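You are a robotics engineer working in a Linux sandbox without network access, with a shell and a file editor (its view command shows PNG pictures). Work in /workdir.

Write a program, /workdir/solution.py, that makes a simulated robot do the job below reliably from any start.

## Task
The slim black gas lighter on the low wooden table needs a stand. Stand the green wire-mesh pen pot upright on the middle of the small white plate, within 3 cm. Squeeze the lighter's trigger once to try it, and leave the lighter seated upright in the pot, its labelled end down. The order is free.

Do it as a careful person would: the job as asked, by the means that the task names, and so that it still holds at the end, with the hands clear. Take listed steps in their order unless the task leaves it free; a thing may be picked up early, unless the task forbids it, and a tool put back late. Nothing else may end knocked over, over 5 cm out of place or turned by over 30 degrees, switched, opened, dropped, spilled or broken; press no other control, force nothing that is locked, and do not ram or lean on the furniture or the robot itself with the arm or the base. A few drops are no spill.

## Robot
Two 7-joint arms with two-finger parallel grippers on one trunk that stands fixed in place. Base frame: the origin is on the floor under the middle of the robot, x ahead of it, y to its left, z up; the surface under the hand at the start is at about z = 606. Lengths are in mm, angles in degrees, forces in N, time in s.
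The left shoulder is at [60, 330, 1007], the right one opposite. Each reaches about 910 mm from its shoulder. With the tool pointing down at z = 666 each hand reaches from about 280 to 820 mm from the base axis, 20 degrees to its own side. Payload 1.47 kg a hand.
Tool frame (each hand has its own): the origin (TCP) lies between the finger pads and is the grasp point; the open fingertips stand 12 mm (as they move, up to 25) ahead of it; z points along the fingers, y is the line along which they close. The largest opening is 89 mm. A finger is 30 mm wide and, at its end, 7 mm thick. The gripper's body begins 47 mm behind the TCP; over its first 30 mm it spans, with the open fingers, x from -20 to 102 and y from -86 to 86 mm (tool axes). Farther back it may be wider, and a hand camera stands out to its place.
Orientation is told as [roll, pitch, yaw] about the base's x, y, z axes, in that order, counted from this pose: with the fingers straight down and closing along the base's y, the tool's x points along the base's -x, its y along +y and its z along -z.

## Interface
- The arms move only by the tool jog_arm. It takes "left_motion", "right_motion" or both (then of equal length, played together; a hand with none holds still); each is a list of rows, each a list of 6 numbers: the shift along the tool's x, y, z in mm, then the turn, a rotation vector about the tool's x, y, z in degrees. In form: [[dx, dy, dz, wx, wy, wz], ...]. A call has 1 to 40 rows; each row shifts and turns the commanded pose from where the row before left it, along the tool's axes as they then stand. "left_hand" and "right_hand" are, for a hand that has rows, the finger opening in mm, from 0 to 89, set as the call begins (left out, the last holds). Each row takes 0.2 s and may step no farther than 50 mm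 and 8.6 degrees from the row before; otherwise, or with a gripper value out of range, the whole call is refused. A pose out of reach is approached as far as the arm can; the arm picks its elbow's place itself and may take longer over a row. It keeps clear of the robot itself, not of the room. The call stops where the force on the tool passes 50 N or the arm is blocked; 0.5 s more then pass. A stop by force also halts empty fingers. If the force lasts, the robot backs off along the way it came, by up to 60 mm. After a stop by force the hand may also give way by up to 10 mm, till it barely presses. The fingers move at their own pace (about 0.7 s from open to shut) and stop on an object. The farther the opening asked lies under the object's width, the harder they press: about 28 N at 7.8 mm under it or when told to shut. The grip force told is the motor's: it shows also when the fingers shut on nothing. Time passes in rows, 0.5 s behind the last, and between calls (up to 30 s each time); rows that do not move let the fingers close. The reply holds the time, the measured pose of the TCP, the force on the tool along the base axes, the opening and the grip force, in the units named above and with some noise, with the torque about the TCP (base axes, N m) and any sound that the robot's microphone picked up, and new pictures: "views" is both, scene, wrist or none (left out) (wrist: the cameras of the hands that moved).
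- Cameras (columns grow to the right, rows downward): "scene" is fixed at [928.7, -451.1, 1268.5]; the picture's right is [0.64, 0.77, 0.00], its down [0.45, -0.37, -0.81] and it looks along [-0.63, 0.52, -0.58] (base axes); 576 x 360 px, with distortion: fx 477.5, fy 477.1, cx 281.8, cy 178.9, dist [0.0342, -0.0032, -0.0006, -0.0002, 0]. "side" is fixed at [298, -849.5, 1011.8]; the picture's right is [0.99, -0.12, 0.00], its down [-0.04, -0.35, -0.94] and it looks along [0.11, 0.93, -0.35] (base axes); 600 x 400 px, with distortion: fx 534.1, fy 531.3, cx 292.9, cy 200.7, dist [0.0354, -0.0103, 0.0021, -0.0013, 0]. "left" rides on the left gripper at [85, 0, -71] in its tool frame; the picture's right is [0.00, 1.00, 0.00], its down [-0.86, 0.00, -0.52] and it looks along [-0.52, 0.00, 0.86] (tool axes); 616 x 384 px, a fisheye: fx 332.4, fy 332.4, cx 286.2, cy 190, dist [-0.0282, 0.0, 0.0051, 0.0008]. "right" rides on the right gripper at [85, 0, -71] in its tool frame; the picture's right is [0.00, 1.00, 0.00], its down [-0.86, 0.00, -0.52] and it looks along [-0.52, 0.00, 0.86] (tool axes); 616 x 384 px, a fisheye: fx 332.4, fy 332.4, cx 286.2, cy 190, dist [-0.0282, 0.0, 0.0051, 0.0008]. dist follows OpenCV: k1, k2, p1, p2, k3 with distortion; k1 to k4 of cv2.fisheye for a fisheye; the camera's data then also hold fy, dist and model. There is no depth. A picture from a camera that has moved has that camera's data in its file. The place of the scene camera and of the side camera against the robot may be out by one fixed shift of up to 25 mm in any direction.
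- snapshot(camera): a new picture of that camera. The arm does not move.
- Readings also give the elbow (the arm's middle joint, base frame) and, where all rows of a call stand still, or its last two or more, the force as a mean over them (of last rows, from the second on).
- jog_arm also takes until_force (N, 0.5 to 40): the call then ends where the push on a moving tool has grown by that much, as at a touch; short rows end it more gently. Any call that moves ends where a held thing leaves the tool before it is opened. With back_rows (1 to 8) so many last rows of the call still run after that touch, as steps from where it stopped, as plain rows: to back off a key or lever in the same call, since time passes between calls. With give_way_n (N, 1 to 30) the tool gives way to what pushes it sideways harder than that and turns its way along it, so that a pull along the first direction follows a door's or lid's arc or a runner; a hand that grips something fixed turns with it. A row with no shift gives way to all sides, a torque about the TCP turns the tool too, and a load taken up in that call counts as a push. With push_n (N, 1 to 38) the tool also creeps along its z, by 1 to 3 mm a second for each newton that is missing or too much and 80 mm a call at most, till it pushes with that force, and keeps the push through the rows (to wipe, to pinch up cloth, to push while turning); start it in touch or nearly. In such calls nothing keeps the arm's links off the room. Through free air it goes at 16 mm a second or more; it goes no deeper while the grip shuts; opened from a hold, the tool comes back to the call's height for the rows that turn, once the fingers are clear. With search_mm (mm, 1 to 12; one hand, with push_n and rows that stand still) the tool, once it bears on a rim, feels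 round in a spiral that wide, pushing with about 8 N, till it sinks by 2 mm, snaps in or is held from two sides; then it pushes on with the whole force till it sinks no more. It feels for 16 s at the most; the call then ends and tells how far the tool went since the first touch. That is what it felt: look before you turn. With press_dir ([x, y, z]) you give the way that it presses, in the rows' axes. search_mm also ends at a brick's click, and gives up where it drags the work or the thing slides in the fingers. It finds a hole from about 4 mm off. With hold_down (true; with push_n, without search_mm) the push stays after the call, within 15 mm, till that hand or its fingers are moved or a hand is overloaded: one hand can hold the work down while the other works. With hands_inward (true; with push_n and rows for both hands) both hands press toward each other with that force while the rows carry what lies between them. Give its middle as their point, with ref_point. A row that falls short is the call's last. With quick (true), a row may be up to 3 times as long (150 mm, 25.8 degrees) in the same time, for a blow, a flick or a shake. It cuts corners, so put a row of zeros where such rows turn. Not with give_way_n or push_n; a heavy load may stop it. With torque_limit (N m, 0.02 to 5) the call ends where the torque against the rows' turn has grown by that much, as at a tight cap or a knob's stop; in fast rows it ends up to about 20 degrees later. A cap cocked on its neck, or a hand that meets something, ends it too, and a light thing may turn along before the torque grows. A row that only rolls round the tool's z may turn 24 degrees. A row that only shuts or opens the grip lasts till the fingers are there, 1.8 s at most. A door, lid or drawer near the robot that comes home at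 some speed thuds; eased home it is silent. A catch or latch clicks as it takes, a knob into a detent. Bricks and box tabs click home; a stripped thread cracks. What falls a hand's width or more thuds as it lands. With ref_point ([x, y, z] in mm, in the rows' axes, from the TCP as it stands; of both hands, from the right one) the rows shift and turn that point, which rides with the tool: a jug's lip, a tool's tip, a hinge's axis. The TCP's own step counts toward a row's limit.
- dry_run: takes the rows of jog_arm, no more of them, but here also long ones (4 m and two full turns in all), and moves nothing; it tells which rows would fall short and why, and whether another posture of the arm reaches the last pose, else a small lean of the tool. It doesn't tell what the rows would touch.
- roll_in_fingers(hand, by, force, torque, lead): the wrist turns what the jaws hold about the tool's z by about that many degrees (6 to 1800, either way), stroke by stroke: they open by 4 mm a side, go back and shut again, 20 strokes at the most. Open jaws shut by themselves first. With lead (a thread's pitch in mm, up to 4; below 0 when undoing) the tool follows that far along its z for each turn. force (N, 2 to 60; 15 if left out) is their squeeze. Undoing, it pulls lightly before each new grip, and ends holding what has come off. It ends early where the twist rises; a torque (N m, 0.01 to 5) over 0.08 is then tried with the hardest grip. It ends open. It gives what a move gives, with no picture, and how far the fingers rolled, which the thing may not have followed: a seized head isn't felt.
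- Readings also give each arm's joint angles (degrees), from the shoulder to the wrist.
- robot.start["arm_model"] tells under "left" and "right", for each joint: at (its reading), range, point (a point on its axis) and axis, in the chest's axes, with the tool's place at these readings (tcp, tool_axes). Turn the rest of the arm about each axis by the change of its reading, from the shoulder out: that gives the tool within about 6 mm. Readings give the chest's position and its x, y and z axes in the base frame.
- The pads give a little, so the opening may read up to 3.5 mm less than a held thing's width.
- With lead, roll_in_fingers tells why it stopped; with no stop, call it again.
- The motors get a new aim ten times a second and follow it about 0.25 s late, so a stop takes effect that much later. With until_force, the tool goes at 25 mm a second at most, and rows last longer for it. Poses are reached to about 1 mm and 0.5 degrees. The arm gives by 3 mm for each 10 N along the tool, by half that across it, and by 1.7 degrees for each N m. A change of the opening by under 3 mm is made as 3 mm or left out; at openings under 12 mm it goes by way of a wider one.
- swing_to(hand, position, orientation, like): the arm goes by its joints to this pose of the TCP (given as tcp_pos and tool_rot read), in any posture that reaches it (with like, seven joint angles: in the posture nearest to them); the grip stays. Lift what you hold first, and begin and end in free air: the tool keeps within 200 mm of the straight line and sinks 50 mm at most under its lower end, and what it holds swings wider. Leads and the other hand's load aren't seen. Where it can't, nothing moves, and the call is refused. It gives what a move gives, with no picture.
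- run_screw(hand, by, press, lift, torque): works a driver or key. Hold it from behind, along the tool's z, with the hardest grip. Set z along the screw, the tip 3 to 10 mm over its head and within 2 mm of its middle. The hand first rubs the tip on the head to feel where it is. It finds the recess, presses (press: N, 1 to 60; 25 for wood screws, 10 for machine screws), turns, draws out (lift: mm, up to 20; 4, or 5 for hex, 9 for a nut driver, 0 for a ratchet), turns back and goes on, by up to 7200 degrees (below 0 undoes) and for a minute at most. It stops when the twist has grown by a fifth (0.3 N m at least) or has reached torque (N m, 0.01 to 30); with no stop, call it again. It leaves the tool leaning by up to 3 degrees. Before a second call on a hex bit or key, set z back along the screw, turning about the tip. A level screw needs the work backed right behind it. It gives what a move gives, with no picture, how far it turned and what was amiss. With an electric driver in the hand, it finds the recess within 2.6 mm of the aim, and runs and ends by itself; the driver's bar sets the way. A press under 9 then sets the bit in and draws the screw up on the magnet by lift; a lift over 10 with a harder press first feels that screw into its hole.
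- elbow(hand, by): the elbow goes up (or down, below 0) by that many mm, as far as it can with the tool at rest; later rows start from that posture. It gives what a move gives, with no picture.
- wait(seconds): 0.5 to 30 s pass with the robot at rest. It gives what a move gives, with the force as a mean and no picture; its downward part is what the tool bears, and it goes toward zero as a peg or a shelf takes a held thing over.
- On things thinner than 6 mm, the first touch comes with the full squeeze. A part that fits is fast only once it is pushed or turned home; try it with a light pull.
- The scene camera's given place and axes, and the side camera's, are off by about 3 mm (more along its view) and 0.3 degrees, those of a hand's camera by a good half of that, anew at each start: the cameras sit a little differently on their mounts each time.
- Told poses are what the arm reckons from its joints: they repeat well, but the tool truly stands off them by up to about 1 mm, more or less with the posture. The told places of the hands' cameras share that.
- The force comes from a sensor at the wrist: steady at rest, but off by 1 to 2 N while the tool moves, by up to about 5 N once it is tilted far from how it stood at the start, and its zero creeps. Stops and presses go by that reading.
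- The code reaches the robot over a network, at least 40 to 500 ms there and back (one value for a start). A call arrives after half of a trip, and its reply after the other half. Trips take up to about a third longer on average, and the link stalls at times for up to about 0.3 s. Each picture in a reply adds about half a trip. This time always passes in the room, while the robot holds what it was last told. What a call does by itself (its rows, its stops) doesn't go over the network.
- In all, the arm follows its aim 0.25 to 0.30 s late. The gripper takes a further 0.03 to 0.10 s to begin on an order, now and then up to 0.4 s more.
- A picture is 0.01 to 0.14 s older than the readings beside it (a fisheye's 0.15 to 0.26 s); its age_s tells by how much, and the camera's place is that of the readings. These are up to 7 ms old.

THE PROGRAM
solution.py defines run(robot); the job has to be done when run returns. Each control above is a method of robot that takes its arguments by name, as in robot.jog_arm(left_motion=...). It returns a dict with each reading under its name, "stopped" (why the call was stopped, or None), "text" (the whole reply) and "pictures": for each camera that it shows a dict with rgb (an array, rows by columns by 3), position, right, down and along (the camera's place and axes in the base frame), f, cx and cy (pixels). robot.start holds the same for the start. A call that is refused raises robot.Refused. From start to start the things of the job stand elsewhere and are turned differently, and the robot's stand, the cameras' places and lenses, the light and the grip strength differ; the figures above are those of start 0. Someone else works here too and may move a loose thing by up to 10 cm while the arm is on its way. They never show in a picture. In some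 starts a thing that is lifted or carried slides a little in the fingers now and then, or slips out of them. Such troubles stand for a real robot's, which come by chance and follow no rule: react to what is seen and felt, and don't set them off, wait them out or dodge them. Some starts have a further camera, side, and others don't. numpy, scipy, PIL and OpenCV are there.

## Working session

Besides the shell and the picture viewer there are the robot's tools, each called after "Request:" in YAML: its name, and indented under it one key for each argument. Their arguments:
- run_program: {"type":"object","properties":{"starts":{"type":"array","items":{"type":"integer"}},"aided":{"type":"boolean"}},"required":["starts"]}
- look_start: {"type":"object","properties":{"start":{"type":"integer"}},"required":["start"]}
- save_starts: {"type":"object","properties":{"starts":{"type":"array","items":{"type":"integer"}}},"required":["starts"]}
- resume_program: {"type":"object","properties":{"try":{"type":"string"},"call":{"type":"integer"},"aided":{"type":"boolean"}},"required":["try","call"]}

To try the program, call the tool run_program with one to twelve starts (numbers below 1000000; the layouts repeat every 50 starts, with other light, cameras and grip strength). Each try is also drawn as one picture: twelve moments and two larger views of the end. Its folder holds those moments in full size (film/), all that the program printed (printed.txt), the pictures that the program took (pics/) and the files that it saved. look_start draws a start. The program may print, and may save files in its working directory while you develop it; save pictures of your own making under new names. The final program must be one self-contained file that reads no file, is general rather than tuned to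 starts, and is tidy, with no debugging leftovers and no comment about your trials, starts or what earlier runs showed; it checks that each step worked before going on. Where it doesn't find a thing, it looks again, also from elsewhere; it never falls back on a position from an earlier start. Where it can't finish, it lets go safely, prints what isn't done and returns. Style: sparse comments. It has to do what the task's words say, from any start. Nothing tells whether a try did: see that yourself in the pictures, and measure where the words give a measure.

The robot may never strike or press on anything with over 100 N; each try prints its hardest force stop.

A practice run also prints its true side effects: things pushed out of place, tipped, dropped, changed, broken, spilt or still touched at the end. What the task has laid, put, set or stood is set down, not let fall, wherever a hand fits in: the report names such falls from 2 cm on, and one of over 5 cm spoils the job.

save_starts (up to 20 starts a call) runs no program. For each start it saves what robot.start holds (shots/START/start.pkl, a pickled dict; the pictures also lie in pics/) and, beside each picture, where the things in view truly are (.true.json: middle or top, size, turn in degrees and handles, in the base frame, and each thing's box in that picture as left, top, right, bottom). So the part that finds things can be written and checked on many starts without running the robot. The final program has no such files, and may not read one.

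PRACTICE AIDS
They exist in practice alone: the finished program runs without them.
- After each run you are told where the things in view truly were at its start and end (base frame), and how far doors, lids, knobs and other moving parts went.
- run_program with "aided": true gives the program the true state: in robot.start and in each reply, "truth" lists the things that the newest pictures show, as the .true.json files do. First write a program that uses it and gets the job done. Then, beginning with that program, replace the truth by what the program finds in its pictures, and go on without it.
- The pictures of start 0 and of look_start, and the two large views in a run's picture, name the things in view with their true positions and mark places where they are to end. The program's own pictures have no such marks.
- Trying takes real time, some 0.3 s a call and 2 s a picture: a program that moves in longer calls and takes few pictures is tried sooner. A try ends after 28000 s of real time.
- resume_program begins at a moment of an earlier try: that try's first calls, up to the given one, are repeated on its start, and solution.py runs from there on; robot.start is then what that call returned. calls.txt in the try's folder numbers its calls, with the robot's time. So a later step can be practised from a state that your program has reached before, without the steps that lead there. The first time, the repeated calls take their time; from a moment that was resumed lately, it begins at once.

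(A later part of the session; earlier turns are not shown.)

```bash
cd /workdir && cat src/c_room.py src/d_body.py src/e_plan.py
```

```text
# ---------------------------------------------------------------- the room

class Room:
    """Where the table is bare. Whatever else covers it counts as a column without a top."""

    CELL, CORNER, LOW = 5.0, np.array([-300.0, -900.0]), 190.0

    def __init__(self, views, placed):
        grid = np.moveaxis(np.indices((270, 360)), 0, -1) * self.CELL + self.CORNER
        shapes = [apply(pose, part) for thing, pose in placed for part in thing.parts]
        maps = [view.maps["table"] * ~view.cover(shapes, [], 6) for view in views]
        under = np.zeros(grid.shape[:2], bool)
        for x, y, _, radius in [ball for thing, pose in placed for ball in balls_of(thing, pose)]:
            under |= np.linalg.norm(grid - [x, y], axis=2) < radius + 8
        near = int((345 - self.CORNER[0]) / self.CELL)

        def covered(height):
            points = np.dstack([grid, np.full(under.shape, TABLE + height)])
            looks = np.array([view.sample(image, points) for view, image in zip(views, maps)])
            bare, known = (looks > 0.5).any(0) | under, (np.abs(looks) > 0.5).any(0) | under
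            nearest = ndimage.distance_transform_edt(~known, return_distances=False, return_indices=True)
            bare = ndimage.median_filter(bare[tuple(nearest)], 5)
            # Next to the robot there is floor instead of table; only the walls go on there.
            span = bare[near:near + 5].any(0)
            bare[:near] = np.logical_or.accumulate(span) & np.logical_or.accumulate(span[::-1])[::-1]
            solid = ~bare & ((looks < -0.8).sum(0) > 1)
            return cv2.morphologyEx(np.uint8(solid | ~ndimage.binary_fill_holes(bare)), cv2.MORPH_OPEN, disc(3)) > 0

        tall = covered(0)
        self.tall = self.distances(tall)
        # Shiny sides mirror the table, so such things show only higher up.
        self.low = self.distances(tall | covered(140))

    def distances(self, mask):
        return (ndimage.distance_transform_edt(~mask) - ndimage.distance_transform_edt(mask)) * self.CELL

    def at(self, field, points):
        cells = np.moveaxis((points[..., :2] - self.CORNER) / self.CELL, -1, 0)
        return ndimage.map_coordinates(field, cells, order=1, mode="nearest")


# ---------------------------------------------------------------- the controls

class Body:
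    """The robot's controls in terms of poses."""

    def __init__(self, robot):
        self.robot, self.now = robot, robot.start
        self.arms = {hand: Arm(hand, robot.start) for hand in HANDS}

    def pose(self, hand):
        pose = shift(*self.now[f"{hand}_tcp_pos"])
        pose[:3, :3] = Rotation.from_euler("xyz", self.now[f"{hand}_tool_rot"], degrees=True).as_matrix()
        return pose @ DOWN

    def joints(self, hand):
        return np.radians([self.now[f"{hand}_joint angles"]])

    def width(self, hand):
        return self.now[f"{hand}_width"]

    def balls(self, hand):
        _, centres, radii = self.arms[hand].balls(self.joints(hand), self.width(hand))
        return np.c_[centres[0], radii]

    def jog(self, hand, poses, step=35.0, **options):
        """Go straight from pose to pose. Returns why the robot stopped, if it did."""
        rows, last = [], self.pose(hand)
        for pose in poses:
            distance, angle = gap(last, pose)
            count = int(max(distance, 5 * angle) / step) + 1
            stations = [between(last, pose, share) for share in np.linspace(0, 1, count + 1)]
            for a, b in zip(stations, stations[1:]):
                rows.append(np.r_[[1] * 3, [np.degrees(1)] * 3]
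                            * (np.array(difference(a, b)) @ a[:3, :3]).ravel())
            last = pose
        rows = np.vstack([rows, np.zeros((2, 6))]).tolist()
        for first in range(0, len(rows), 40):
            self.now = self.robot.jog_arm(**{f"{hand}_motion": rows[first:first + 40]}, **options)
            if self.now["stopped"]:
                return self.now["stopped"]
        return None

    def move(self, hand, poses, step=35.0, **options):
        stopped = self.jog(hand, poses, step, **options)
        distance, angle = gap(self.pose(hand), poses[-1])
        if stopped or distance > 6 or angle > 3:
            raise Retry(f"the {hand} hand did not arrive: {stopped or 'out of reach'}")

    def swing(self, hand, pose, posture):
        angles = Rotation.from_matrix((pose @ DOWN)[:3, :3]).as_euler("xyz", degrees=True)
        self.now = self.robot.swing_to(hand=hand, position=pose[:3, 3].tolist(), orientation=angles.tolist(),
                                       like=np.degrees(posture).tolist())
        if self.now["stopped"]:
            raise Retry(f"the {hand} arm's swing was stopped: {self.now['stopped']}")

    def grip(self, hand, opening):
        self.now = self.robot.jog_arm(**{f"{hand}_motion": [[0.0] * 6] * 3, f"{hand}_hand": opening})
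        return self.width(hand)

    def view(self, hand):
        picture = self.robot.snapshot(camera=hand)["pictures"][hand]
        fingers = [apply(self.pose(hand), shape) for shape in finger_shapes(self.width(hand))]
        return View(picture, fingers, self.balls(OTHER[hand]) + [0, 0, 0, 6])


# ---------------------------------------------------------------- planning

STANDOFF, TRANSIT, CARRY, OVER_RIM = 60.0, 920.0, 32.0, 130.0


@dataclass(eq=False)
class Grasp:
    """A tool pose on a thing. The fingers come in askew by twist and turn the thing as they shut."""
    pose: np.ndarray
    opening: float
    widths: tuple
    cost: float
    twist: float = 0.0

    @property
    def aim(self):
        return turn(UP, self.twist) @ self.pose


def on_nozzle(heading, tilt):
    """The fingertips stay just above the lighter's shoulders."""
    height = 168.5 + 25.5 * np.cos(np.radians(tilt)) + 15 * np.sin(np.radians(abs(tilt)))
    return tool([0, 2, height], heading, tilt)


RIM_GRASPS = [Grasp(turn(UP, angle) @ tool([0, 39, 88], heading, tilt), 36, (0.6, 14), abs(tilt) / 8)
              for angle, heading, tilt in product(range(0, 360, 30), (0, 180), (0, -15, 15))]
SIDE_GRASPS = [Grasp(tool([0, 0, 78], heading, tilt), 89, (72, 86), 0)
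               for heading, tilt in product((0, 180), (-45, -35, 35, 45))]
NOZZLE_GRASPS = [Grasp(on_nozzle(heading, tilt), 52, (15, 27), abs(tilt) / 25 + abs(twist) / 10, twist)
                 for heading, tilt, twist in product((-90, 90), range(-45, 61, 15), (0, -25, 25))]
BODY_GRASPS = [Grasp(tool([0, 0, 80], heading, tilt) @ shift(z=-8), 60, (27, 42), abs(twist) / 10, twist)
               for heading, tilt, twist in product(range(0, 360, 90), (45, 55, 65), (0, -25, 25))]
TRIGGER_GRASPS = [Grasp(tool([0, TRIGGER_Y, TRIGGER_Z + 4], heading, tilt) @ shift(z=-5), 75, (39, 54),
                        abs(abs(tilt) - 52) / 20)
                  for heading, tilt in product((0, 180), (-52, 44, 52, 62))]


def way_in(poses):
    """Tool poses high over, just short of, and at each grasp."""
    short = poses @ shift(z=-STANDOFF)
    high = short.copy()
    high[..., 2, 3] = np.maximum(short[..., 2, 3] + 30, TRANSIT)
    return [high, short, poses]


def way_across(start, held, goals, hover, side, level):
    """Tool poses that lift the held thing and take it, level mm up and side mm aside, over its goal."""
    end = goals @ np.linalg.inv(held)
    over = shift(z=hover) @ end
    line = (goals - start @ held)[:, :3, 3] * [1, 1, 0]
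    near = over.copy()
    near[:, :3, 3] -= unit(line) * np.minimum(np.linalg.norm(line, axis=1, keepdims=True) / 2, 90)
    via = between(start, near, 0.5)
    via[:, :3, 3] += side[:, None] * np.cross(UP, unit(line))
    via[:, 2, 3] = (end - goals)[:, 2, 3] + TABLE + level
    lift = start.copy()
    lift[:, 2, 3] = np.maximum(start[:, 2, 3], via[:, 2, 3])
    return [lift, via, near, over, end]


def nearest(centres, radii, balls):
    square = (centres ** 2).sum(-1)[..., None] + (balls[:, :3] ** 2).sum(-1) - 2 * centres @ balls[:, :3].T
    return ((np.sqrt(np.maximum(square, 0)) - balls[:, 3]).min(-1) - radii).min(-1)


class Planner:
    """Prices the motions of one arm by how near they come to things and to the joints' limits."""

    NO_WAY = 1000.0
    # Margins to: low clutter, tall clutter, table, own stand, other arm, joint limits, the aim, each thing.
    WEIGHT = np.array([2.5, 12, 12, 12, 12, 10, 0, 10, 10, 10])
    SOFTNESS = np.array([25.0, 15, 4, 15, 20, 6, 1, 8, 6, 10])

    def __init__(self, body, hand, room, where):
        self.arm, self.hand, self.room, self.where = body.arms[hand], hand, room, where
        self.now, self.other = body.joints(hand), body.balls(OTHER[hand])

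    def margins(self, q, opening, target=None, held=None):
        pose, centres, radii = self.arm.balls(q, opening)
        free = np.minimum(q - self.arm.limits[:, 0], self.arm.limits[:, 1] - q).min(1)
        if held is not None:
            centres = np.concatenate([centres, apply(pose @ held, target.balls[:, :3])], 1)
            radii = np.r_[radii, target.balls[:, 3]]
        x, y, z = np.moveaxis(centres, -1, 0)
        low = np.hypot(np.maximum(self.room.at(self.room.low, centres), 0),
                       np.maximum(z - TABLE - self.room.LOW, 0))
        stand = np.minimum(np.hypot(np.maximum(x - 175, 0), np.maximum(z - 745, 0)), x + 150)
        posts = np.hypot(np.hypot(x - 60, np.abs(y) - 330), np.maximum(z - 1040, 0)) - 75
        stand[:, :22] = np.minimum(stand, posts)[:, :22]
        columns = [(v - radii).min(1) for v in (low, self.room.at(self.room.tall, centres), z - TABLE, stand)]
        columns += [nearest(centres, radii, self.other), np.degrees(free), np.ones(len(q))]
        for thing in THINGS:
            first = 6 if thing is target else 0
            balls = balls_of(thing, self.where.get(thing, shift(z=-1000)))
            columns.append(nearest(centres[:, first:], radii[first:], balls))
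        return np.stack(columns, 1), pose

    def price(self, margins):
        cost = self.WEIGHT * np.exp(-np.maximum(margins / self.SOFTNESS, -2))
        return cost.sum(1) + self.NO_WAY * (margins[:, 1:] < 0).any(1)

    def follow(self, q, poses, opening, target=None, held=None):
        """Postures at the end of straight moves through the poses, and the least margins on the way."""
        least, last = np.inf, self.arm.forward(q)[0]
        for pose in poses:
            distance, angle = gap(last, pose)
            for share in np.linspace(0, 1, int(np.max(distance / 55 + angle / 25)) + 2)[1:]:
                aim = between(last, pose, share)
                q = self.arm.solve(q, aim, 2)
                margins, reached = self.margins(q, opening, target, held)
                margins[:, 6] = 3 - gap(reached, aim)[0]
                least = np.minimum(least, margins)
            last = pose
        return q, least

    def swing(self, q, opening):
        """Price of going by the joints from the present posture to each of q."""
        start, end = self.arm.forward(self.now)[0][:, :3, 3], self.arm.forward(q)[0][:, :3, 3]
        least = np.inf
        for share in np.linspace(0, 1, 13)[1:]:
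            margins, pose = self.margins(self.now + share * (q - self.now), opening)
            stray = np.linalg.norm(pose[:, :3, 3] - start - share * (end - start), axis=1)
            margins[:, 6] = np.minimum(170 - stray, pose[:, 2, 3] - np.minimum(start, end)[:, 2] + 40)
            least = np.minimum(least, margins)
        return self.price(least) / 2 + self.NO_WAY * (least[:, 1:] < 0).any(1) + np.abs(q - self.now).sum(1) / 12

    def postures(self, goals, opening):
        q, index = self.arm.postures(goals, self.now)
        margins, reached = self.margins(q, opening)
        distance, angle = gap(reached, goals[index])
        good = (distance < 1) & (angle < 0.5) & (margins[:, 1:] > 0).all(1)
        return q[good], index[good], margins[good]

    def travel(self, goals, costs):
        """The best of the goals to swing the open hand to."""
        q, index, margins = self.postures(goals, 89)
        total = costs[index] + self.price(margins) + self.swing(q, 89)
        return min((SimpleNamespace(cost=c, pose=goals[i], posture=p) for c, i, p in zip(total, index, q)),
                   key=lambda plan: plan.cost, default=SimpleNamespace(cost=np.inf))

    def approaches(self, thing, grasps, swing=True):
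        """Ways to get the fingers round the thing, the cheapest first."""
        opening = grasps[0].opening
        high, short, poses = way_in(self.where[thing] @ np.array([grasp.aim for grasp in grasps]))
        first, index, _ = self.postures(high, opening)
        if not len(first):
            return []
        q, above = self.follow(first, [short[index]], opening)
        q, close = self.follow(q, [poses[index]], opening, thing)
        total = self.price(np.minimum(above, close)) + [grasps[i].cost for i in index]
        total += self.swing(first, opening) if swing else 0
        return [SimpleNamespace(cost=total[k], hand=self.hand, grasp=grasps[index[k]], high=high[index[k]],
                                posture=first[k], end=q[k]) for k in np.argsort(total) if total[k] < self.NO_WAY]

    def carries(self, thing, q, held, opening, goals, costs, hover):
        """For each start posture and pose in the hand: the price and the poses of the best way to a goal."""
        ways = [(0, CARRY, 0), (140, CARRY, 0.7), (-140, CARRY, 0.7), (0, OVER_RIM, 2.0)]
        start, goal, way = np.indices((len(q), len(goals), len(ways))).reshape(3, -1)
        side, level, extra = np.array(ways)[way].T
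        poses = way_across(self.arm.forward(q)[0][start], held[start], goals[goal], hover, side, level)
        now, up = self.follow(q[start], poses[:1], opening)
        now, across = self.follow(now, poses[1:4], opening, thing, held[start])
        now, down = self.follow(now, poses[4:], opening)
        least = np.minimum(up, np.minimum(across, down))
        least[:, 7 + THINGS.index(thing)] = 99
        spin = gap(poses[0], poses[4])[1]
        total = self.price(least) + costs[goal] + extra + spin / 120 + self.NO_WAY * (spin > 170)
        best = total.reshape(len(q), -1).argmin(1) + np.arange(len(q)) * (len(total) // len(q))
        return [SimpleNamespace(cost=total[k], goal=goals[goal[k]], poses=[pose[k] for pose in poses]) for k in best]
```

```bash
cd /workdir && cat src/f_job.py
```

```text
# ---------------------------------------------------------------- the job

# Places for a hand to look from: x, y toward its own side, tilt.
LOOKOUTS = [(390, 190, -15), (540, 150, -15), (400, 320, -12), (330, 120, -25), (480, 260, 0), (600, 110, -30)]
SEEN, SURE = 0.36, 0.55


class Job:
    def __init__(self, robot):
        self.body, self.room = Body(robot), None
        self.where, self.set_down = {}, set()
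        self.squeezed, self.squeezes = False, 0
        self.hand = self.load = self.sample_view = None

    def planner(self, hand):
        return Planner(self.body, hand, self.room, self.where)

    # ---- looking

    def look(self):
        return [self.body.view(hand) for hand in HANDS]

    def level_at(self, thing, pose):
        support, rise = {POT: (PLATE, POT_SEAT), LIGHTER: (POT, POT_FLOOR)}.get(thing, (None, 0))
        if support in self.where and apart(pose, self.where[support]) < 30 and lean(self.where[support]) < 30:
            return self.where[support][2, 3] + rise
        return TABLE

    def locate(self, thing, views):
        """Find the thing, first where it was, then anywhere; False if it is not to be seen."""
        last = self.where.get(thing)
        found = best_of([])
        if last is not None and lean(last) > 5:
            found = fit(thing, last, views, FREE)
        elif last is not None:
            found = refine(thing, last, views, self.level_at(thing, last))
        if found.quality < SURE:
            found = best_of([found, find_standing(thing, views, lambda pose: self.level_at(thing, pose))])
        if found.quality < SURE and thing is not PLATE:
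            fallen = [find_lying(thing, views)]
            if found.hits:
                fallen.append(fit(thing, found.pose, views, FREE, 20))
            if thing is LIGHTER and POT in self.where:
                fallen.append(find_leaning(self.where[POT], views))
            fallen = best_of(f for f in fallen if f.quality > max(0.5, 1.25 * found.quality) and lean(f.pose) > 5)
            found = fallen if fallen.hits else found
        if found.quality < SEEN or found.hits < 30:
            return False
        self.where[thing] = found.pose
        return True

    def locate_all(self, views):
        """Returns the things that are not to be seen."""
        return [thing for thing in (PLATE, POT, LIGHTER) if not self.locate(thing, views)]

    def unseen(self, hand, goals):
        """For each pose of the open hand, how much of the things its camera would miss."""
        view, pose = self.sample_view[hand]
        groups = [balls_of(thing, place)[:, :3] for thing, place in self.where.items()]
        if PLATE in self.where:
            groups.append(balls_of(LIGHTER, self.where[PLATE])[:, :3])
        carried = pose @ np.linalg.inv(goals)
        return sum(1 - view.sample(view.open * np.float32(1), apply(carried, points)).mean(1) for points in groups)

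    def go_to(self, hand, places):
        """Swing to one of the places, each x, y toward the hand's own side, tilt and cost."""
        side = self.body.arms[hand].side
        options = np.array([(*place, heading) for place in places for heading in (15, 0, -25, -50)])
        goals = np.array([tool([x, y * side, 965], heading * side, tilt) for x, y, tilt, _, heading in options])
        costs = options[:, 3] + np.abs(options[:, 4]) / 60 + 1.5 * self.unseen(hand, goals)
        plan = self.planner(hand).travel(goals, costs)
        if plan.cost < Planner.NO_WAY:
            self.body.swing(hand, plan.pose, plan.posture)
        return plan.cost < Planner.NO_WAY

    def park(self, hand):
        places = product((330, 400), (200, 270, 340), (-15, -3))
        if not self.go_to(hand, [(x, y, tilt, (340 - y) / 25) for x, y, tilt in places]):
            print(f"The {hand} arm finds no way aside.")

    def come_out(self, hand, place):
        """From the start, go straight to a lookout, with the hand turned as the joints allow."""
        now, planner, (x, y, tilt) = self.body.pose(hand), self.planner(hand), place
        up = shift(z=max(0, 900 - now[2, 3])) @ now
        headings = np.array([0, 15, -15, 30, -30, 50, -50])
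        goals = np.array([tool([x, y * planner.arm.side, 960], heading, tilt) for heading in headings])
        _, least = planner.follow(np.repeat(planner.now, len(goals), 0), [np.array([up] * len(goals)), goals], 89)
        self.body.move(hand, [up, goals[np.argmax(np.minimum(least[:, 5], 8) - np.abs(headings) / 20)]])

    def explore(self):
        """Look from one place after another till the room is mapped and all things are found."""
        views, begun = [], bool(self.room)
        self.room = self.room or Room(self.look(), [])
        for count, place in enumerate(LOOKOUTS, 1):
            for hand in HANDS:
                if begun or views:
                    self.go_to(hand, [(*place, 0)])
                else:
                    self.come_out(hand, place)
            views += self.look()
            self.sample_view = self.sample_view or {
                hand: (view, self.body.pose(hand)) for hand, view in zip(HANDS, views)}
            missing = self.locate_all(views)
            self.room = Room(views, list(self.where.items()))
            if count >= 3 and not missing:
                break
        for hand in HANDS:
            self.park(hand)
        if missing:
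            raise GiveUp("cannot find the " + " or the ".join(thing.name for thing in missing))

    def survey(self):
        if not self.room or self.locate_all(self.look()):
            self.explore()

    # ---- the state of the job

    def pot_on_plate(self):
        pot = self.where[POT]
        return POT in self.set_down and apart(pot, self.where[PLATE]) < 14 and lean(pot) < 7

    def lighter_in_pot(self):
        x, y, z = (np.linalg.inv(self.where[POT]) @ self.where[LIGHTER])[:3, 3]
        return np.hypot(x, y) < 36 and -10 < z < 60

    def lighter_seated(self):
        return LIGHTER in self.set_down and self.lighter_in_pot() and lean(self.where[LIGHTER]) < 7

    def undone(self):
        known = len(self.where) == len(THINGS)
        steps = {"the pot is not on the plate": known and self.pot_on_plate(),
                 "the lighter is not seated in the pot": known and self.lighter_seated(),
                 "the trigger is not squeezed": self.squeezed}
        return [text for text, done in steps.items() if not done]

    # ---- moving things

    def aims(self, thing, support):
        """Poses to set the thing down in, on its support or else on the bare table, and their costs."""
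        if support is None:
            spots = np.array([shift(x, y, TABLE) for x, y in product(range(370, 600, 35), range(-300, 310, 35))])
            space = [self.room.at(self.room.low, spots[:, :3, 3])]
            space += [nearest(spots[:, None, :3, 3], 0, balls_of(other, pose))
                      for other, pose in self.where.items() if other is not thing]
            way = np.linalg.norm(spots[:, :2, 3] - self.where[thing][:2, 3], axis=1)
            spots = spots[np.argsort(way / 5 - np.minimum(np.min(space, 0), 140))[:1]]
        else:
            base = self.where[support]
            spots = [shift(*base[:2, 3], self.level_at(thing, base))]
        goals = np.array([spot @ turn(UP, angle) for spot in spots for angle in range(0, 360, 30)])
        costs = np.zeros(len(goals))
        if support is POT and not self.squeezed:
            for i, goal in enumerate(goals[:6]):
                plans = [plan for hand in HANDS for plan in Planner(
                    self.body, hand, self.room, {**self.where, LIGHTER: goal}
                ).approaches(LIGHTER, TRIGGER_GRASPS, swing=False)]
                costs[i::6] = min([plan.cost for plan in plans], default=50)
        return goals, costs, {POT: POT.height + 22, PLATE: CARRY - POT_SEAT, None: CARRY}[support]

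    def plan_pick(self, thing, grasps, support):
        aims, options = self.aims(thing, support), []
        for hand in HANDS:
            planner = self.planner(hand)
            plans = planner.approaches(thing, grasps)[:14]
            if plans:
                carries = planner.carries(thing, np.array([plan.end for plan in plans]),
                                          np.linalg.inv([plan.grasp.pose for plan in plans]),
                                          grasps[0].widths[1], *aims)
                options += [(plan.cost + carry.cost, plan) for plan, carry in zip(plans, carries)]
        cost, plan = min(options, key=lambda option: option[0], default=(np.inf, None))
        return plan if cost < Planner.NO_WAY else None

    def reach(self, thing, plan):
        """Bring the open fingers round the thing, checking on the way that it is still there."""
        body, hand, planned = self.body, plan.hand, self.where[thing]
        self.hand = hand
        body.swing(hand, plan.high, plan.posture)
        body.grip(hand, plan.grasp.opening)
        for _ in range(5):
            before = self.where[thing]
            body.move(hand, [before @ plan.grasp.aim @ shift(z=-STANDOFF)], 25)
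            if not self.locate(thing, self.look()):
                raise Retry(f"the {thing.name} is not to be seen under the hand")
            distance, angle = gap(planned, self.where[thing])
            if distance > 20 or angle > 25:
                raise Retry(f"the {thing.name} is not where it was")
            distance, angle = gap(before, self.where[thing])
            if distance < 2 and angle < 4:
                break
        body.move(hand, [self.where[thing] @ plan.grasp.aim], 5, until_force=6)

    def pick(self, thing, plan):
        self.reach(thing, plan)
        self.set_down.discard(thing)
        low, high = plan.grasp.widths
        if not low < self.body.grip(plan.hand, 0) < high:
            raise Retry(f"the fingers did not shut on the {thing.name}")
        self.load = SimpleNamespace(thing=thing, grasp=plan.grasp, width=self.body.width(plan.hand),
                                    held=np.linalg.inv(plan.grasp.pose))
        if thing is LIGHTER and self.lighter_in_pot():
            middle = self.where[POT] @ shift(z=POT_FLOOR + 12)
            self.bear([shift(*middle[:3, 3]) @ turn(UP, yaw(self.where[thing])) @ plan.grasp.pose], 8)

    def bear(self, poses, step):
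        """Move the load, and see that it is still in the fingers."""
        stopped = self.body.jog(self.hand, poses, step)
        self.feel_load()
        if stopped or gap(self.body.pose(self.hand), poses[-1])[0] > 6:
            raise Retry(f"the carry was cut short: {stopped or 'out of reach'}")

    def feel_load(self):
        if self.body.width(self.hand) < min(self.load.grasp.widths[0], self.load.width - 0.5):
            thing, self.load = self.load.thing, None
            raise Retry(f"the {thing.name} has slipped out of the fingers")

    def see_load(self, views):
        pose, load = self.body.pose(self.hand), self.load
        found = fit(load.thing, pose @ load.held, views, FREE)
        if found.quality < 0.5:
            guesses = [pose @ shift(z=slide) @ turn([0, 1, 0], swing) @ load.held
                       for slide, swing in product((0, 15), (-24, -12, 0, 12, 24))]
            found = best_of([found] + [fit(load.thing, guess, views, FREE, 20) for guess in guesses])
        if found.quality >= SEEN:
            load.held = np.linalg.inv(pose) @ found.pose
        self.where[load.thing] = pose @ load.held
        return found.quality >= SEEN

    def carry(self, support):
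        """Take the load over its support, or over bare table. Returns the pose to set it down in."""
        hand, load = self.hand, self.load
        for _ in range(4):
            goals, costs, hover = self.aims(load.thing, support)
            plan = self.planner(hand).carries(load.thing, self.body.joints(hand), load.held[None],
                                              load.width, goals, costs, hover)[0]
            if plan.cost >= Planner.NO_WAY:
                raise Retry(f"there is no way to carry the {load.thing.name}")
            goal = plan.goal
            self.bear(plan.poses[:4], 22)
            for _ in range(5):
                views = self.look()
                self.see_load(views)
                if support:
                    if not self.locate(support, views) or lean(self.where[support]) > 7:
                        raise Retry(f"the {support.name} is not to be seen standing under the {load.thing.name}")
                    base = self.where[support]
                    goal = shift(*base[:2, 3], self.level_at(load.thing, base))
                    if apart(goal, plan.goal) > 20:
                        break
                goal = shift(*goal[:3, 3]) @ turn(UP, yaw(self.where[load.thing]))
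                distance, angle = gap(self.where[load.thing], shift(z=hover) @ goal)
                if distance < 2.5 and angle < 1.5:
                    return goal
                self.bear([shift(z=hover) @ goal @ np.linalg.inv(load.held)], 10)
            else:
                return goal
        raise Retry(f"the {support.name} does not stay in its place")

    def lower(self, goal):
        """Let the load down till it bears, and let go."""
        body, hand, load = self.body, self.hand, self.load
        end = goal @ np.linalg.inv(load.held)
        for height, step, force in ((9, 5, 6), (-9, 1.5, 3)):
            for _ in range(3):
                stopped = body.jog(hand, [shift(z=height) @ end], step, until_force=force)
                self.feel_load()
                if not stopped or body.pose(hand)[2, 3] < end[2, 3] + 9:
                    break
            else:
                self.bear([shift(z=20) @ body.pose(hand)], 10)
                raise Retry(f"the {load.thing.name} meets something on its way down")
        body.grip(hand, load.grasp.opening)
        self.where[load.thing], self.load = goal, None

    def withdraw(self):
        if self.hand:
            hand, self.hand = self.hand, None
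            now = self.body.pose(hand)
            if now[2, 3] < TRANSIT + 40:
                self.body.jog(hand, way_in(now)[1:2], 12)
                self.body.jog(hand, way_in(now)[:1])
            self.body.grip(hand, 89)
            self.park(hand)

    def transfer(self, thing, grasps, support):
        plan = self.plan_pick(thing, grasps, support)
        if plan:
            self.pick(thing, plan)
            self.lower(self.carry(support))
            if support:
                self.set_down.add(thing)
        return bool(plan)

    def squeeze(self):
        plans = [plan for hand in HANDS for plan in self.planner(hand).approaches(LIGHTER, TRIGGER_GRASPS)]
        if not plans:
            return False
        plan = min(plans, key=lambda plan: plan.cost)
        self.reach(LIGHTER, plan)
        self.squeezes += 1
        width = self.body.grip(plan.hand, 34)
        self.squeezed = "click" in self.body.now["text"] or 41 < width < 46.5
        self.body.grip(plan.hand, plan.grasp.opening)
        return True

    def advance(self):
        """Do the next thing that is not done."""
        lighter, pot = self.where[LIGHTER], self.where[POT]
        standing = lean(lighter) < 35
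        in_the_way = not self.pot_on_plate() and (self.lighter_in_pot() or apart(lighter, self.where[PLATE]) < 90)
        if standing and not in_the_way:
            if not self.pot_on_plate():
                grasps = RIM_GRASPS if lean(pot) < 45 else SIDE_GRASPS
                if self.transfer(POT, grasps, PLATE) or self.transfer(POT, grasps, None):
                    return
            elif self.lighter_seated() and self.squeeze() or self.transfer(LIGHTER, NOZZLE_GRASPS, POT):
                return
        if not (standing and self.transfer(LIGHTER, NOZZLE_GRASPS, None)
                or self.transfer(LIGHTER, BODY_GRASPS, None)):
            raise GiveUp("there is no safe way to take hold")

    def let_go(self):
        """Set down what the hand holds and take the hand away."""
        if self.load:
            try:
                self.lower(self.carry(None))
            except Retry as why:
                print(f"Setting down where it is: {why}.")
                if self.load:
                    down = shift(z=TABLE - self.where[self.load.thing][2, 3] - 10) @ self.body.pose(self.hand)
                    self.body.jog(self.hand, [down], 3, until_force=4)
        if self.hand:
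            self.body.grip(self.hand, min(89, self.body.width(self.hand) + 30))
        self.load = None
        self.withdraw()

    def work(self):
        for _ in range(16):
            try:
                self.survey()
                if not self.undone():
                    return
                if self.squeezes >= 3 and not self.squeezed:
                    raise GiveUp("the trigger does not give")
                self.advance()
                self.withdraw()
            except (Retry, self.body.robot.Refused) as why:
                print(f"Looking again: {why}.")
                self.let_go()
        self.survey()


def run(robot):
    job = Job(robot)
    try:
        job.work()
    except (GiveUp, Retry, robot.Refused) as why:
        print(f"Stopping: {why}.")
    undone = job.undone()
    print("Not done: " + "; ".join(undone) + "." if undone else "The job is done.")
```

```bash
cd /workdir && cat dev/fake.py dev/tr.py dev/trace.py dev/wrap.py dev/shape.py dev/ed.py dev/build.sh; ls runs dev
```

```text
import sys,pickle,time,io,contextlib,os; sys.path.insert(0,'dev'); os.environ['OMP_NUM_THREADS']=os.environ['OPENBLAS_NUM_THREADS']='1'
from lay import layout
import glob
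for f in sorted(glob.glob('src/[a-f]_*.py')): exec(compile(open(f).read(),f,'exec'))
cv2.setNumThreads(1)
NAMES={'pot':'pen pot','plate':'small plate','lighter':'gas lighter'}
class Refused(Exception): pass
BOX=dict(bin=(608,350,606,1008,525,1000,(200,200,195)),beaker=(612,380,1000,732,500,1200,(200,200,200)),wall=(-500,537,0,1500,900,2000,(170,165,160)),
 cooker=(630,-367,606,1000,-112,785,(200,200,190)),sack=(742,157,606,896,293,1025,(150,125,70)),kettle=(785,-75,606,950,95,840,(160,160,160)),pitcher=(425,-552,606,560,-448,865,(190,190,195)),back=(1050,-900,0,1200,900,2000,(170,165,160)))
class Fake:
    Refused=Refused
    def __init__(s,n,events=None):
        d,T,off=layout(n); s.d=d; s.off=off; s.arms={h:Arm(h,d) for h in HANDS}; s.q={h:np.radians([d[h+'_joint angles']]) for h in HANDS}
        s.w={h:88.8 for h in HANDS}; s.hold=None; s.t=0; s.events=events or {}; s.clicks=0; s.calls=0; s.clear={}; s.jm=99; s.when={}; s.notes=[]
        s.P={th:shift(*T[NAMES[th.name]]['centre'][:2],TABLE)@turn(UP,T[NAMES[th.name]]['yaw'])@shift(y=-2 if th is LIGHTER else 0) for th in THINGS}
        s.box={k:(np.r_[v[:3]]+[*off,0],np.r_[v[3:6]]+[*off,0],v[6]) for k,v in BOX.items()}
        p=d['pictures']['left']; s.cam=p; v,u=np.indices((384,616)); x,y=(u-p['cx'])/p['f'],(v-p['cy'])/p['fy']; r=np.hypot(x,y)+1e-9
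        th=np.linspace(0,1.5,200); a=np.interp(r,th*np.polyval([*p['dist'][::-1],1],th**2),th); s.rays=np.stack([np.sin(a)*x/r,np.sin(a)*y/r,np.cos(a)],-1).astype(np.float32)
        s.start=dict(d); s.start.update(s.reply())
    def tcp(s,h): return s.arms[h].forward(s.q[h])[0][0]
    def reply(s,stopped=None,text=''):
        r=dict(stopped=stopped,text=text,time_s=s.t); s.calls+=1
        for h in HANDS:
            T=s.tcp(h); r.update({h+'_tcp_pos':T[:3,3].tolist(),h+'_tool_rot':Rotation.from_matrix((T@DOWN)[:3,:3]).as_euler('xyz',degrees=True).tolist(),h+'_joint angles':np.degrees(s.q[h][0]).tolist(),h+'_width':s.w[h],h+'_ft_force':[0,0,0],h+'_gripper_force':0})
        return r
    def level(s,th):
        sup,rise={POT:(PLATE,7),LIGHTER:(POT,4)}[th]
        return s.P[sup][2,3]+rise if apart(s.P[th],s.P[sup])<25 else TABLE
    def step(s,h):
        if s.hold and s.hold[0]==h: s.P[s.hold[1]]=s.tcp(h)@s.hold[2]
        _,c,r=s.arms[h].balls(s.q[h],s.w[h]); c=c[0]
        if s.hold and s.hold[0]==h: b=balls_of(s.hold[1],s.P[s.hold[1]]); c=np.vstack([c,b[:,:3]]); r=np.r_[r,b[:,3]]
        for k,(lo,hi,_) in s.box.items():
            d=np.linalg.norm(np.maximum(np.maximum(lo-c,c-hi),0),axis=1)-r
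            if k=='pitcher': d=np.hypot(np.maximum(np.hypot(*(c[:,:2]-[477,-500]-s.off).T)-54,0),np.maximum(c[:,2]-865,0))-r
            if d.min()<s.clear.get(k,999): s.clear[k]=d.min(); s.when[k]='%d/b%d'%(s.t,d.argmin())
        o=OTHER[h]; _,c2,r2=s.arms[o].balls(s.q[o],s.w[o]); s.clear['arm']=min(s.clear.get('arm',999),nearest(c[None],r,np.c_[c2[0],r2])[0])
        m=np.degrees(np.minimum(s.q[h]-s.arms[h].limits[:,0],s.arms[h].limits[:,1]-s.q[h]))[0]
        if m.min()<s.jm: s.jm=m.min(); s.jw='%sJ%d@%d'%(h[0],m.argmin()+1,s.t)
        for k in list(s.events):
            if s.events[k](s,h): s.notes.append(k); del s.events[k]
    def jog_arm(s,until_force=None,**kw):
        h='left' if 'left_motion' in kw else 'right'; rows=np.array(kw[h+'_motion']); text=''
        assert len(rows)<=40 and np.linalg.norm(rows[:,:3],axis=1).max()<=50 and np.linalg.norm(rows[:,3:],axis=1).max()<=8.6
        if h+'_hand' in kw:
            w=kw[h+'_hand']
            if s.hold and s.hold[0]==h and w>s.w[h]:
                th=s.hold[1]; s.hold=None
                if s.P[th][2,3]-s.level(th)>3: s.notes.append('FELL %s %.0f'%(th.name,s.P[th][2,3]-s.level(th)))
                s.P[th]=shift(z=s.level(th)-s.P[th][2,3])@upright(s.P[th])
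            if w<s.w[h]:
                for th,G,W in ((POT,RIM_GRASPS,4),(POT,SIDE_GRASPS,79),(LIGHTER,NOZZLE_GRASPS,21.6),(LIGHTER,BODY_GRASPS,34),(LIGHTER,TRIGGER_GRASPS,45.2)):
                    loc=np.linalg.inv(s.P[th])@s.tcp(h); p=loc[:3,3]
                    if th is LIGHTER:
                        g=min(G,key=lambda g:sum(gap(loc,g.aim)))
                        if max(gap(loc,g.aim))<8 and w<W<s.w[h]: s.P[th]=s.P[th]@turn(UP,g.twist); loc=np.linalg.inv(s.P[th])@s.tcp(h)
                    ok=any(np.hypot(np.hypot(*p[:2])-np.hypot(*g.pose[:2,3]),p[2]-g.pose[2,3])<8 if th is POT else gap(loc,g.pose)[0]<8 and gap(loc,g.pose)[1]<15 for g in G)
                    if ok and w<W<s.w[h]:
                        w=W
                        if G is TRIGGER_GRASPS: s.clicks+=1; text='heard: click'
                        else: s.hold=(h,th,np.linalg.inv(loc))
            s.w[h]=w
        T=s.tcp(h); had=s.hold
        for row in rows:
            T=T@shift(*row[:3])@turn(row[3:],1); s.t+=.2
            if not row.any(): continue
            s.q[h]=s.arms[h].solve(s.q[h],T[None],3); s.step(h)
            if had and not s.hold: return s.reply('held thing left')
            if until_force and s.hold and s.P[s.hold[1]][2,3]<s.level(s.hold[1]): return s.reply('force')
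        s.t+=.7; return s.reply(text=text)
    def swing_to(s,hand,position,orientation,like):
        a,b=s.q[hand],np.radians([like])
        for k in np.linspace(0,1,25): s.q[hand]=a+k*(b-a); s.step(hand)
        s.t+=1+np.degrees(np.abs(b-a).max())/50; return s.reply()
    def snapshot(s,camera):
        T=s.tcp(camera); eye=apply(T,np.array([[85,0,-71.]]))[0]; A=np.array([[0,1,0],[-.857,0,-.515],[-.515,0,.857]])@T[:3,:3].T
        D=s.rays@A.astype(np.float32); D[np.abs(D)<1e-6]=1e-6; t=((TABLE-eye[2])/D[...,2]); X=eye[:2]+t[...,None]*D[...,:2]-s.off
        rgb=np.full((384,616,3),(90,90,90),np.uint8); tab=(t>0)&(X[...,0]>270)&(X[...,1]>-640); rgb[tab]=(150,95,45); depth=np.where(t>0,t,1e5)
        for lo,hi,col in s.box.values():
            a,b=np.float32(lo-eye)/D,np.float32(hi-eye)/D; m,M=np.minimum(a,b),np.maximum(a,b); n=np.maximum(np.maximum(m[...,0],m[...,1]),m[...,2]); f=np.minimum(np.minimum(M[...,0],M[...,1]),M[...,2]); hit=(n<f)&(n>0)&(n<depth); rgb[hit]=col; depth[hit]=n[hit]
        pic=dict(s.cam,position=eye,right=A[0],down=A[1],along=A[2],rgb=rgb)
        v=View.__new__(View); v.eye,v.axes,v.focal,v.centre,v.dist,v.size=eye,A,np.array([pic['f'],pic['fy']]),np.array([pic['cx'],pic['cy']]),np.array(pic['dist']),(384,616)
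        for th,col in ((PLATE,(235,235,235)),(LIGHTER,(25,22,22)),(POT,(50,130,70)),(LIGHTER,(25,22,21))):
            if (s.P[th][:3,3]-eye)@A[2]<20: continue
            m=v.cover([apply(s.P[th],p) for p in th.parts],[],0)
            if col[2]==21: m&=v.cover([apply(s.P[th],cylinder(45,max(0,s.P[POT][2,3]+98-s.P[th][2,3]) if apart(s.P[th],s.P[POT])<50 else 0,220))],[],0)
            if th is POT: yy,xx=np.indices(m.shape); m&=((yy%7<4)|(xx%7<4))|(cv2.erode(np.uint8(m),disc(3))==0)|v.cover([apply(s.P[th],cylinder(40,0,3))],[],0)
            rgb[m]=col
        rgb[v.cover([apply(T,p) for p in finger_shapes(s.w[camera])],[],0)]=20
        return dict(pictures={camera:pic})
def trial(n,events=None,verbose=False):
    r=Fake(n,events); t0=time.process_time(); out=io.StringIO(); picks=[]; old=Job.reach
    def reach(self,th,plan): picks.append('%s%s%.0f/%.0f'%(th.name[0],plan.hand[0].upper(),180-lean(plan.high),plan.cost)); return old(self,th,plan)
    Job.reach=reach
    try:
        with contextlib.redirect_stdout(sys.stdout if verbose else out): run(r)
    finally: Job.reach=old
    print('%2d'%n,*picks[:6],'| err %.0f %.0f clicks %d t%.0f cpu%.0f jm%.0f'%(apart(r.P[POT],r.P[PLATE]),apart(r.P[LIGHTER],r.P[POT]),r.clicks,r.t,time.process_time()-t0,r.jm),r.jw if r.jm<4 else '',*['%s %d@%s'%(k,v,r.when.get(k)) for k,v in r.clear.items() if v<22],*r.notes,out.getvalue().replace('\n',' ').replace('The job is done.','OK')[:300],flush=True)
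    return r
if __name__=='__main__':
    for n in map(int,sys.argv[1:]): trial(n)
import sys,pickle,json,glob,time; sys.path.insert(0,'dev')
from mont import *
from lay import layout
for f in ('a_geom','b_vision','c_room','d_body'): exec(open(f'src/{f}.py').read())
NAMES={'pot':'pen pot','plate':'small plate','lighter':'gas lighter'}
def truepose(th,t):
    return shift(*t['centre'][:2],t['foot_top_z'][0])@turn(UP,t['yaw'])@shift(y=-2 if th is LIGHTER else 0)
def replay_views(L):
    class R: start=L[0][2]
    b=Body(R); out=[]
    for i,(n,kw,rep) in enumerate(L):
        if isinstance(rep,str): continue
        if n=='snapshot':
            b.robot=SimpleNamespace(snapshot=lambda camera:rep); v=b.view(kw['camera']); v.rgb=rep['pictures'][kw['camera']]['rgb']; v.call=i; v.hand=kw['camera']; v.truth=rep.get('truth'); v.tcp=b.pose(v.hand); out.append(v)
        else: b.now=rep
    return out
def showroom(room,off):
    im=np.zeros(room.tall.shape+(3,),np.uint8); im[:]=(60,110,160); im[room.low<=0]=(150,150,0); im[room.tall<=0]=(200,200,200)
    im=cv2.resize(im,None,fx=2,fy=2,interpolation=cv2.INTER_NEAREST)
    P=lambda x,y:(int((y+off[1]+900)/2.5),int((x+off[0]+300)/2.5))
    for x0,y0,x1,y1 in ((608,350,1008,525),(630,-367,1000,-112),(740,157,896,293),(270,-640,1050,537)): cv2.rectangle(im,P(x0,y0),P(x1,y1),(0,0,255),1)
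    cv2.circle(im,P(477,-500),22,(0,0,255),1); cv2.circle(im,P(869,10),38,(0,0,255),1)
    return im[130:,60:-60]
def draw(v,items,sc=1):
    im=np.ascontiguousarray(v.rgb[:,:,::-1]).copy(); im[~v.open]=im[~v.open]//2+[70,0,70]
    im=cv2.resize(im,None,fx=sc,fy=sc,interpolation=cv2.INTER_CUBIC)
    for th,T in items:
        if T is None: continue
        p,n=outline(th,T,v.eye,3.)
        for u in (v.project(p)+.5)*sc-.5: cv2.circle(im,(int(u[0]*8),int(u[1]*8)),6,(0,255,255),-1,cv2.LINE_AA,3)
    return im
if __name__=='__main__':
    L=pickle.load(open('runs/008_start60/log.pkl','rb')); vs=replay_views(L); d,T,off=layout(10)
    placed=[(th,truepose(th,T[NAMES[th.name]])) for th in THINGS]
    ims=[showroom(Room(vs[:2],[]),off)]+[showroom(Room(vs[:n],placed),off) for n in (2,4,6)]
    for s in (11,19,28,3,7,18,23,26):
        d,T,off=layout(s); placed=[(th,truepose(th,T[NAMES[th.name]])) for th in THINGS]
        vs=replay_views([('start',{},d)]+[('snapshot',{'camera':h},d) for h in HANDS]); ims.append(showroom(Room(vs,placed),off))
    cv2.imwrite('v/a.png',mont(ims,4,0.6))

_NAMES = {'pot': 'pen pot', 'plate': 'small plate', 'lighter': 'gas lighter'}
def _truth(thing):
    for _, _, rep in SPY.log[::-1][:3]:
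        for t in (rep.get('truth') or []) if isinstance(rep, dict) else []:
            if t['name'] == _NAMES[thing.name] and 'centre' in t: return t
def _desc(thing, pose):
    if pose is None: return 'none'
    c = apply(pose, np.array([[0, 2 if thing is LIGHTER else 0, thing.height / 2]]))[0]; t = _truth(thing)
    s = '%s at %s lean %.1f' % (thing.name, np.round(c).astype(int).tolist(), lean(pose))
    if t: s += ' | err %s tilt %s' % (np.round(c - t['centre'], 1).tolist(), t['tilt']) + (' dyaw %.0f' % ((yaw(pose) - t['yaw'] + 180) % 360 - 180) if thing is LIGHTER else '')
    return s
_Q = []
_fit = fit
def fit(*a, **k):
    f = _fit(*a, **k); _Q.append(f); return f
def _qual(pose):
    return [' q%.2f h%.0f n%d' % (f.quality, f.hits, len(_Q)) for f in _Q if f.pose is pose] or [' best q%.2f n%d' % (max(f.quality for f in _Q), len(_Q))]
def _wrap(cls, name, after):
    old = getattr(cls, name)
    def new(self, *a, **k):
        t0 = _time.process_time(); r = old(self, *a, **k); print(' ', name, after(self, r, *a), '(%.1fs)' % (_time.process_time() - t0)); return r
    setattr(cls, name, new)
def _loc(s, r, th, v):
    o = '%s %s%s' % (r, _desc(th, s.where.get(th)), _qual(s.where.get(th))[0]); _Q.clear(); return o
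def _see(s, r, v):
    th = s.load.thing; o = '%s %s best q%.2f n%d slid %s' % (r, _desc(th, s.where[th]), max(f.quality for f in _Q), len(_Q), np.round(gap(np.eye(4), s.load.held @ s.load.grasp.pose), 1)); _Q.clear(); return o
_wrap(Job, 'locate', _loc); _wrap(Job, 'see_load', _see)
_wrap(Job, 'plan_pick', lambda s, r, th, g, sup: '%s->%s ' % (th.name, sup and sup.name) + ('%s cost %.1f tilt %.0f' % (r.hand, r.cost, 180 - lean(r.high)) if r else 'NONE'))


import sys as _sys, pickle as _pickle, time as _time, traceback as _tb
class _Spy:
    def __init__(s, robot):
        s._r, s.start, s.Refused, s.log = robot, robot.start, robot.Refused, [('start', {}, robot.start)]
    def __getattr__(s, name):
        def call(**kw):
            try:
                rep = getattr(s._r, name)(**kw)
            except s._r.Refused as e:
                s.log.append((name, kw, str(e))); print('   REFUSED', name, e); raise
            s.log.append((name, kw, rep))
            if name != 'snapshot':
                h = kw.get('hand') or ('left' if 'left_motion' in kw else 'right')
                extra = [l for l in rep['text'].split('\n') if l and not l.startswith(('left_', 'right_', 'chest', 'time', 'stops so far', 'hardest')) and 'joints allow' not in l]
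                print('   #%d t%.0f %s %s' % (len(s.log) - 1, rep['time_s'], name[:5], h[0]), np.round(rep[h + '_tcp_pos']).astype(int).tolist(), 'J', np.round(rep[h + '_joint angles']).astype(int).tolist(), 'w', rep[h + '_width'], 'F', rep[h + '_ft_force'], *extra)
            return rep
        return call
_run = run
def run(robot):
    global SPY
    out = _sys.stdout; _sys.stdout = open('log.txt', 'w'); SPY = _Spy(robot); t0 = _time.process_time()
    try:
        _run(SPY)
    except Exception:
        print(_tb.format_exc()); print('CRASH')
    finally:
        print('cpu %.0f s, %d calls' % (_time.process_time() - t0, len(SPY.log)))
        _sys.stdout.close(); _sys.stdout = out
        for _, _, rep in SPY.log:
            if isinstance(rep, dict):
                for c in [c for c in rep.get('pictures', {}) if c not in HANDS]: del rep['pictures'][c]
        _pickle.dump(SPY.log, open('log.pkl', 'wb'))
    print(*[l[:150] for l in open('log.txt').read().split('\n') if l and not l.startswith(' ')][-5:], sep='\n')
exec(open('dev/tr.py').read().split("if __name__")[0])
np.set_printoptions(precision=1,suppress=True,linewidth=160)
data=[]
for s in range(30):
    d,T,off=layout(s)
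    for v in replay_views([('start',{},d)]+[('snapshot',{'camera':h},d) for h in HANDS]): data.append((v,{th:truepose(th,T[NAMES[th.name]]) for th in THINGS}))
for th in (PLATE,POT):
    R=[]
    for v,P in data:
        p,n,px,o,pl,vis=edges_near(th,P[th],v,9.)
        k=vis&(pl>.6); rel=p-P[th][:3,3]; tow=unit((v.eye-P[th][:3,3])*[1,1,0]); slope=np.hypot(*(v.eye-P[th][:3,3])[:2])/(v.eye[2]-TABLE)
        a=np.degrees(np.arccos(np.clip(unit(rel*[1,1,0])@tow,-1,1))); loc=rel@P[th][:3,:3]; b=np.degrees(np.arctan2(loc[:,1],loc[:,0]))%360
        R.append(np.c_[a,b,np.full(len(a),slope),o,rel[:,2],px][k])
    R=np.vstack(R); print(th.name,len(R))
    for lo,hi in ((0,.4),(.4,.8),(.8,2)):
        print(' slope',lo,np.array([np.median(R[(R[:,2]>lo)&(R[:,2]<hi)&(R[:,0]>=a)&(R[:,0]<a+30),3]) for a in range(0,180,30)]))
    print(' own angle',np.array([np.median(R[(R[:,1]>=a)&(R[:,1]<a+20),3]) for a in range(0,360,20)]))
ims=[]
for v,P in data:
    c=v.project(P[PLATE][:3,3]); 
    if 70<c[0]<540 and 70<c[1]<250 and len(ims)<12:
        im=draw(v,[(PLATE,P[PLATE])],3); x,y=(c*3).astype(int); ims.append(im[y-180:y+180,x-180:x+180])
cv2.imwrite('v/a.png',mont(ims,4,0.9))
A,B,C,D,P,J=['/workdir/src/'+f for f in ('a_geom.py','b_vision.py','c_room.py','d_body.py','e_plan.py','f_job.py')]
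def sub(f,old,new):
    s=open(f).read(); assert s.count(old)==1,(f,s.count(old),old); open(f,'w').write(s.replace(old,new))
def cut(f,a,b,new):
    s=open(f).read(); i=s.index(a); j=s.index(b,i) if b else len(s); open(f,'w').write(s[:i]+new+s[j:])
#!/bin/bash
cd /workdir; cat src/[a-f]_*.py > solution.py
[ "$1" = dev ] && cat dev/wrap.py dev/trace.py >> solution.py
python -m py_compile solution.py; rm -rf __pycache__; wc -l solution.py
dev:
base.py
build.sh
cam.py
dbg.py
dbg2.py
e1.py
e2.py
e3.py
e4.py
e5.py
ed.py
f1.py
fake.py
hdr.py
kin.py
lay.py
mont.py
ov.py
shape.py
summ.py
t1.py
tr.py
trace.py
tv.py
wrap.py

runs:
003_start29
003_start4
004_start2
005_start2
006_start2
007_start54
007_start60
007_start69
007_start74
007_start77
007_start78
008_start60
009_start52
```

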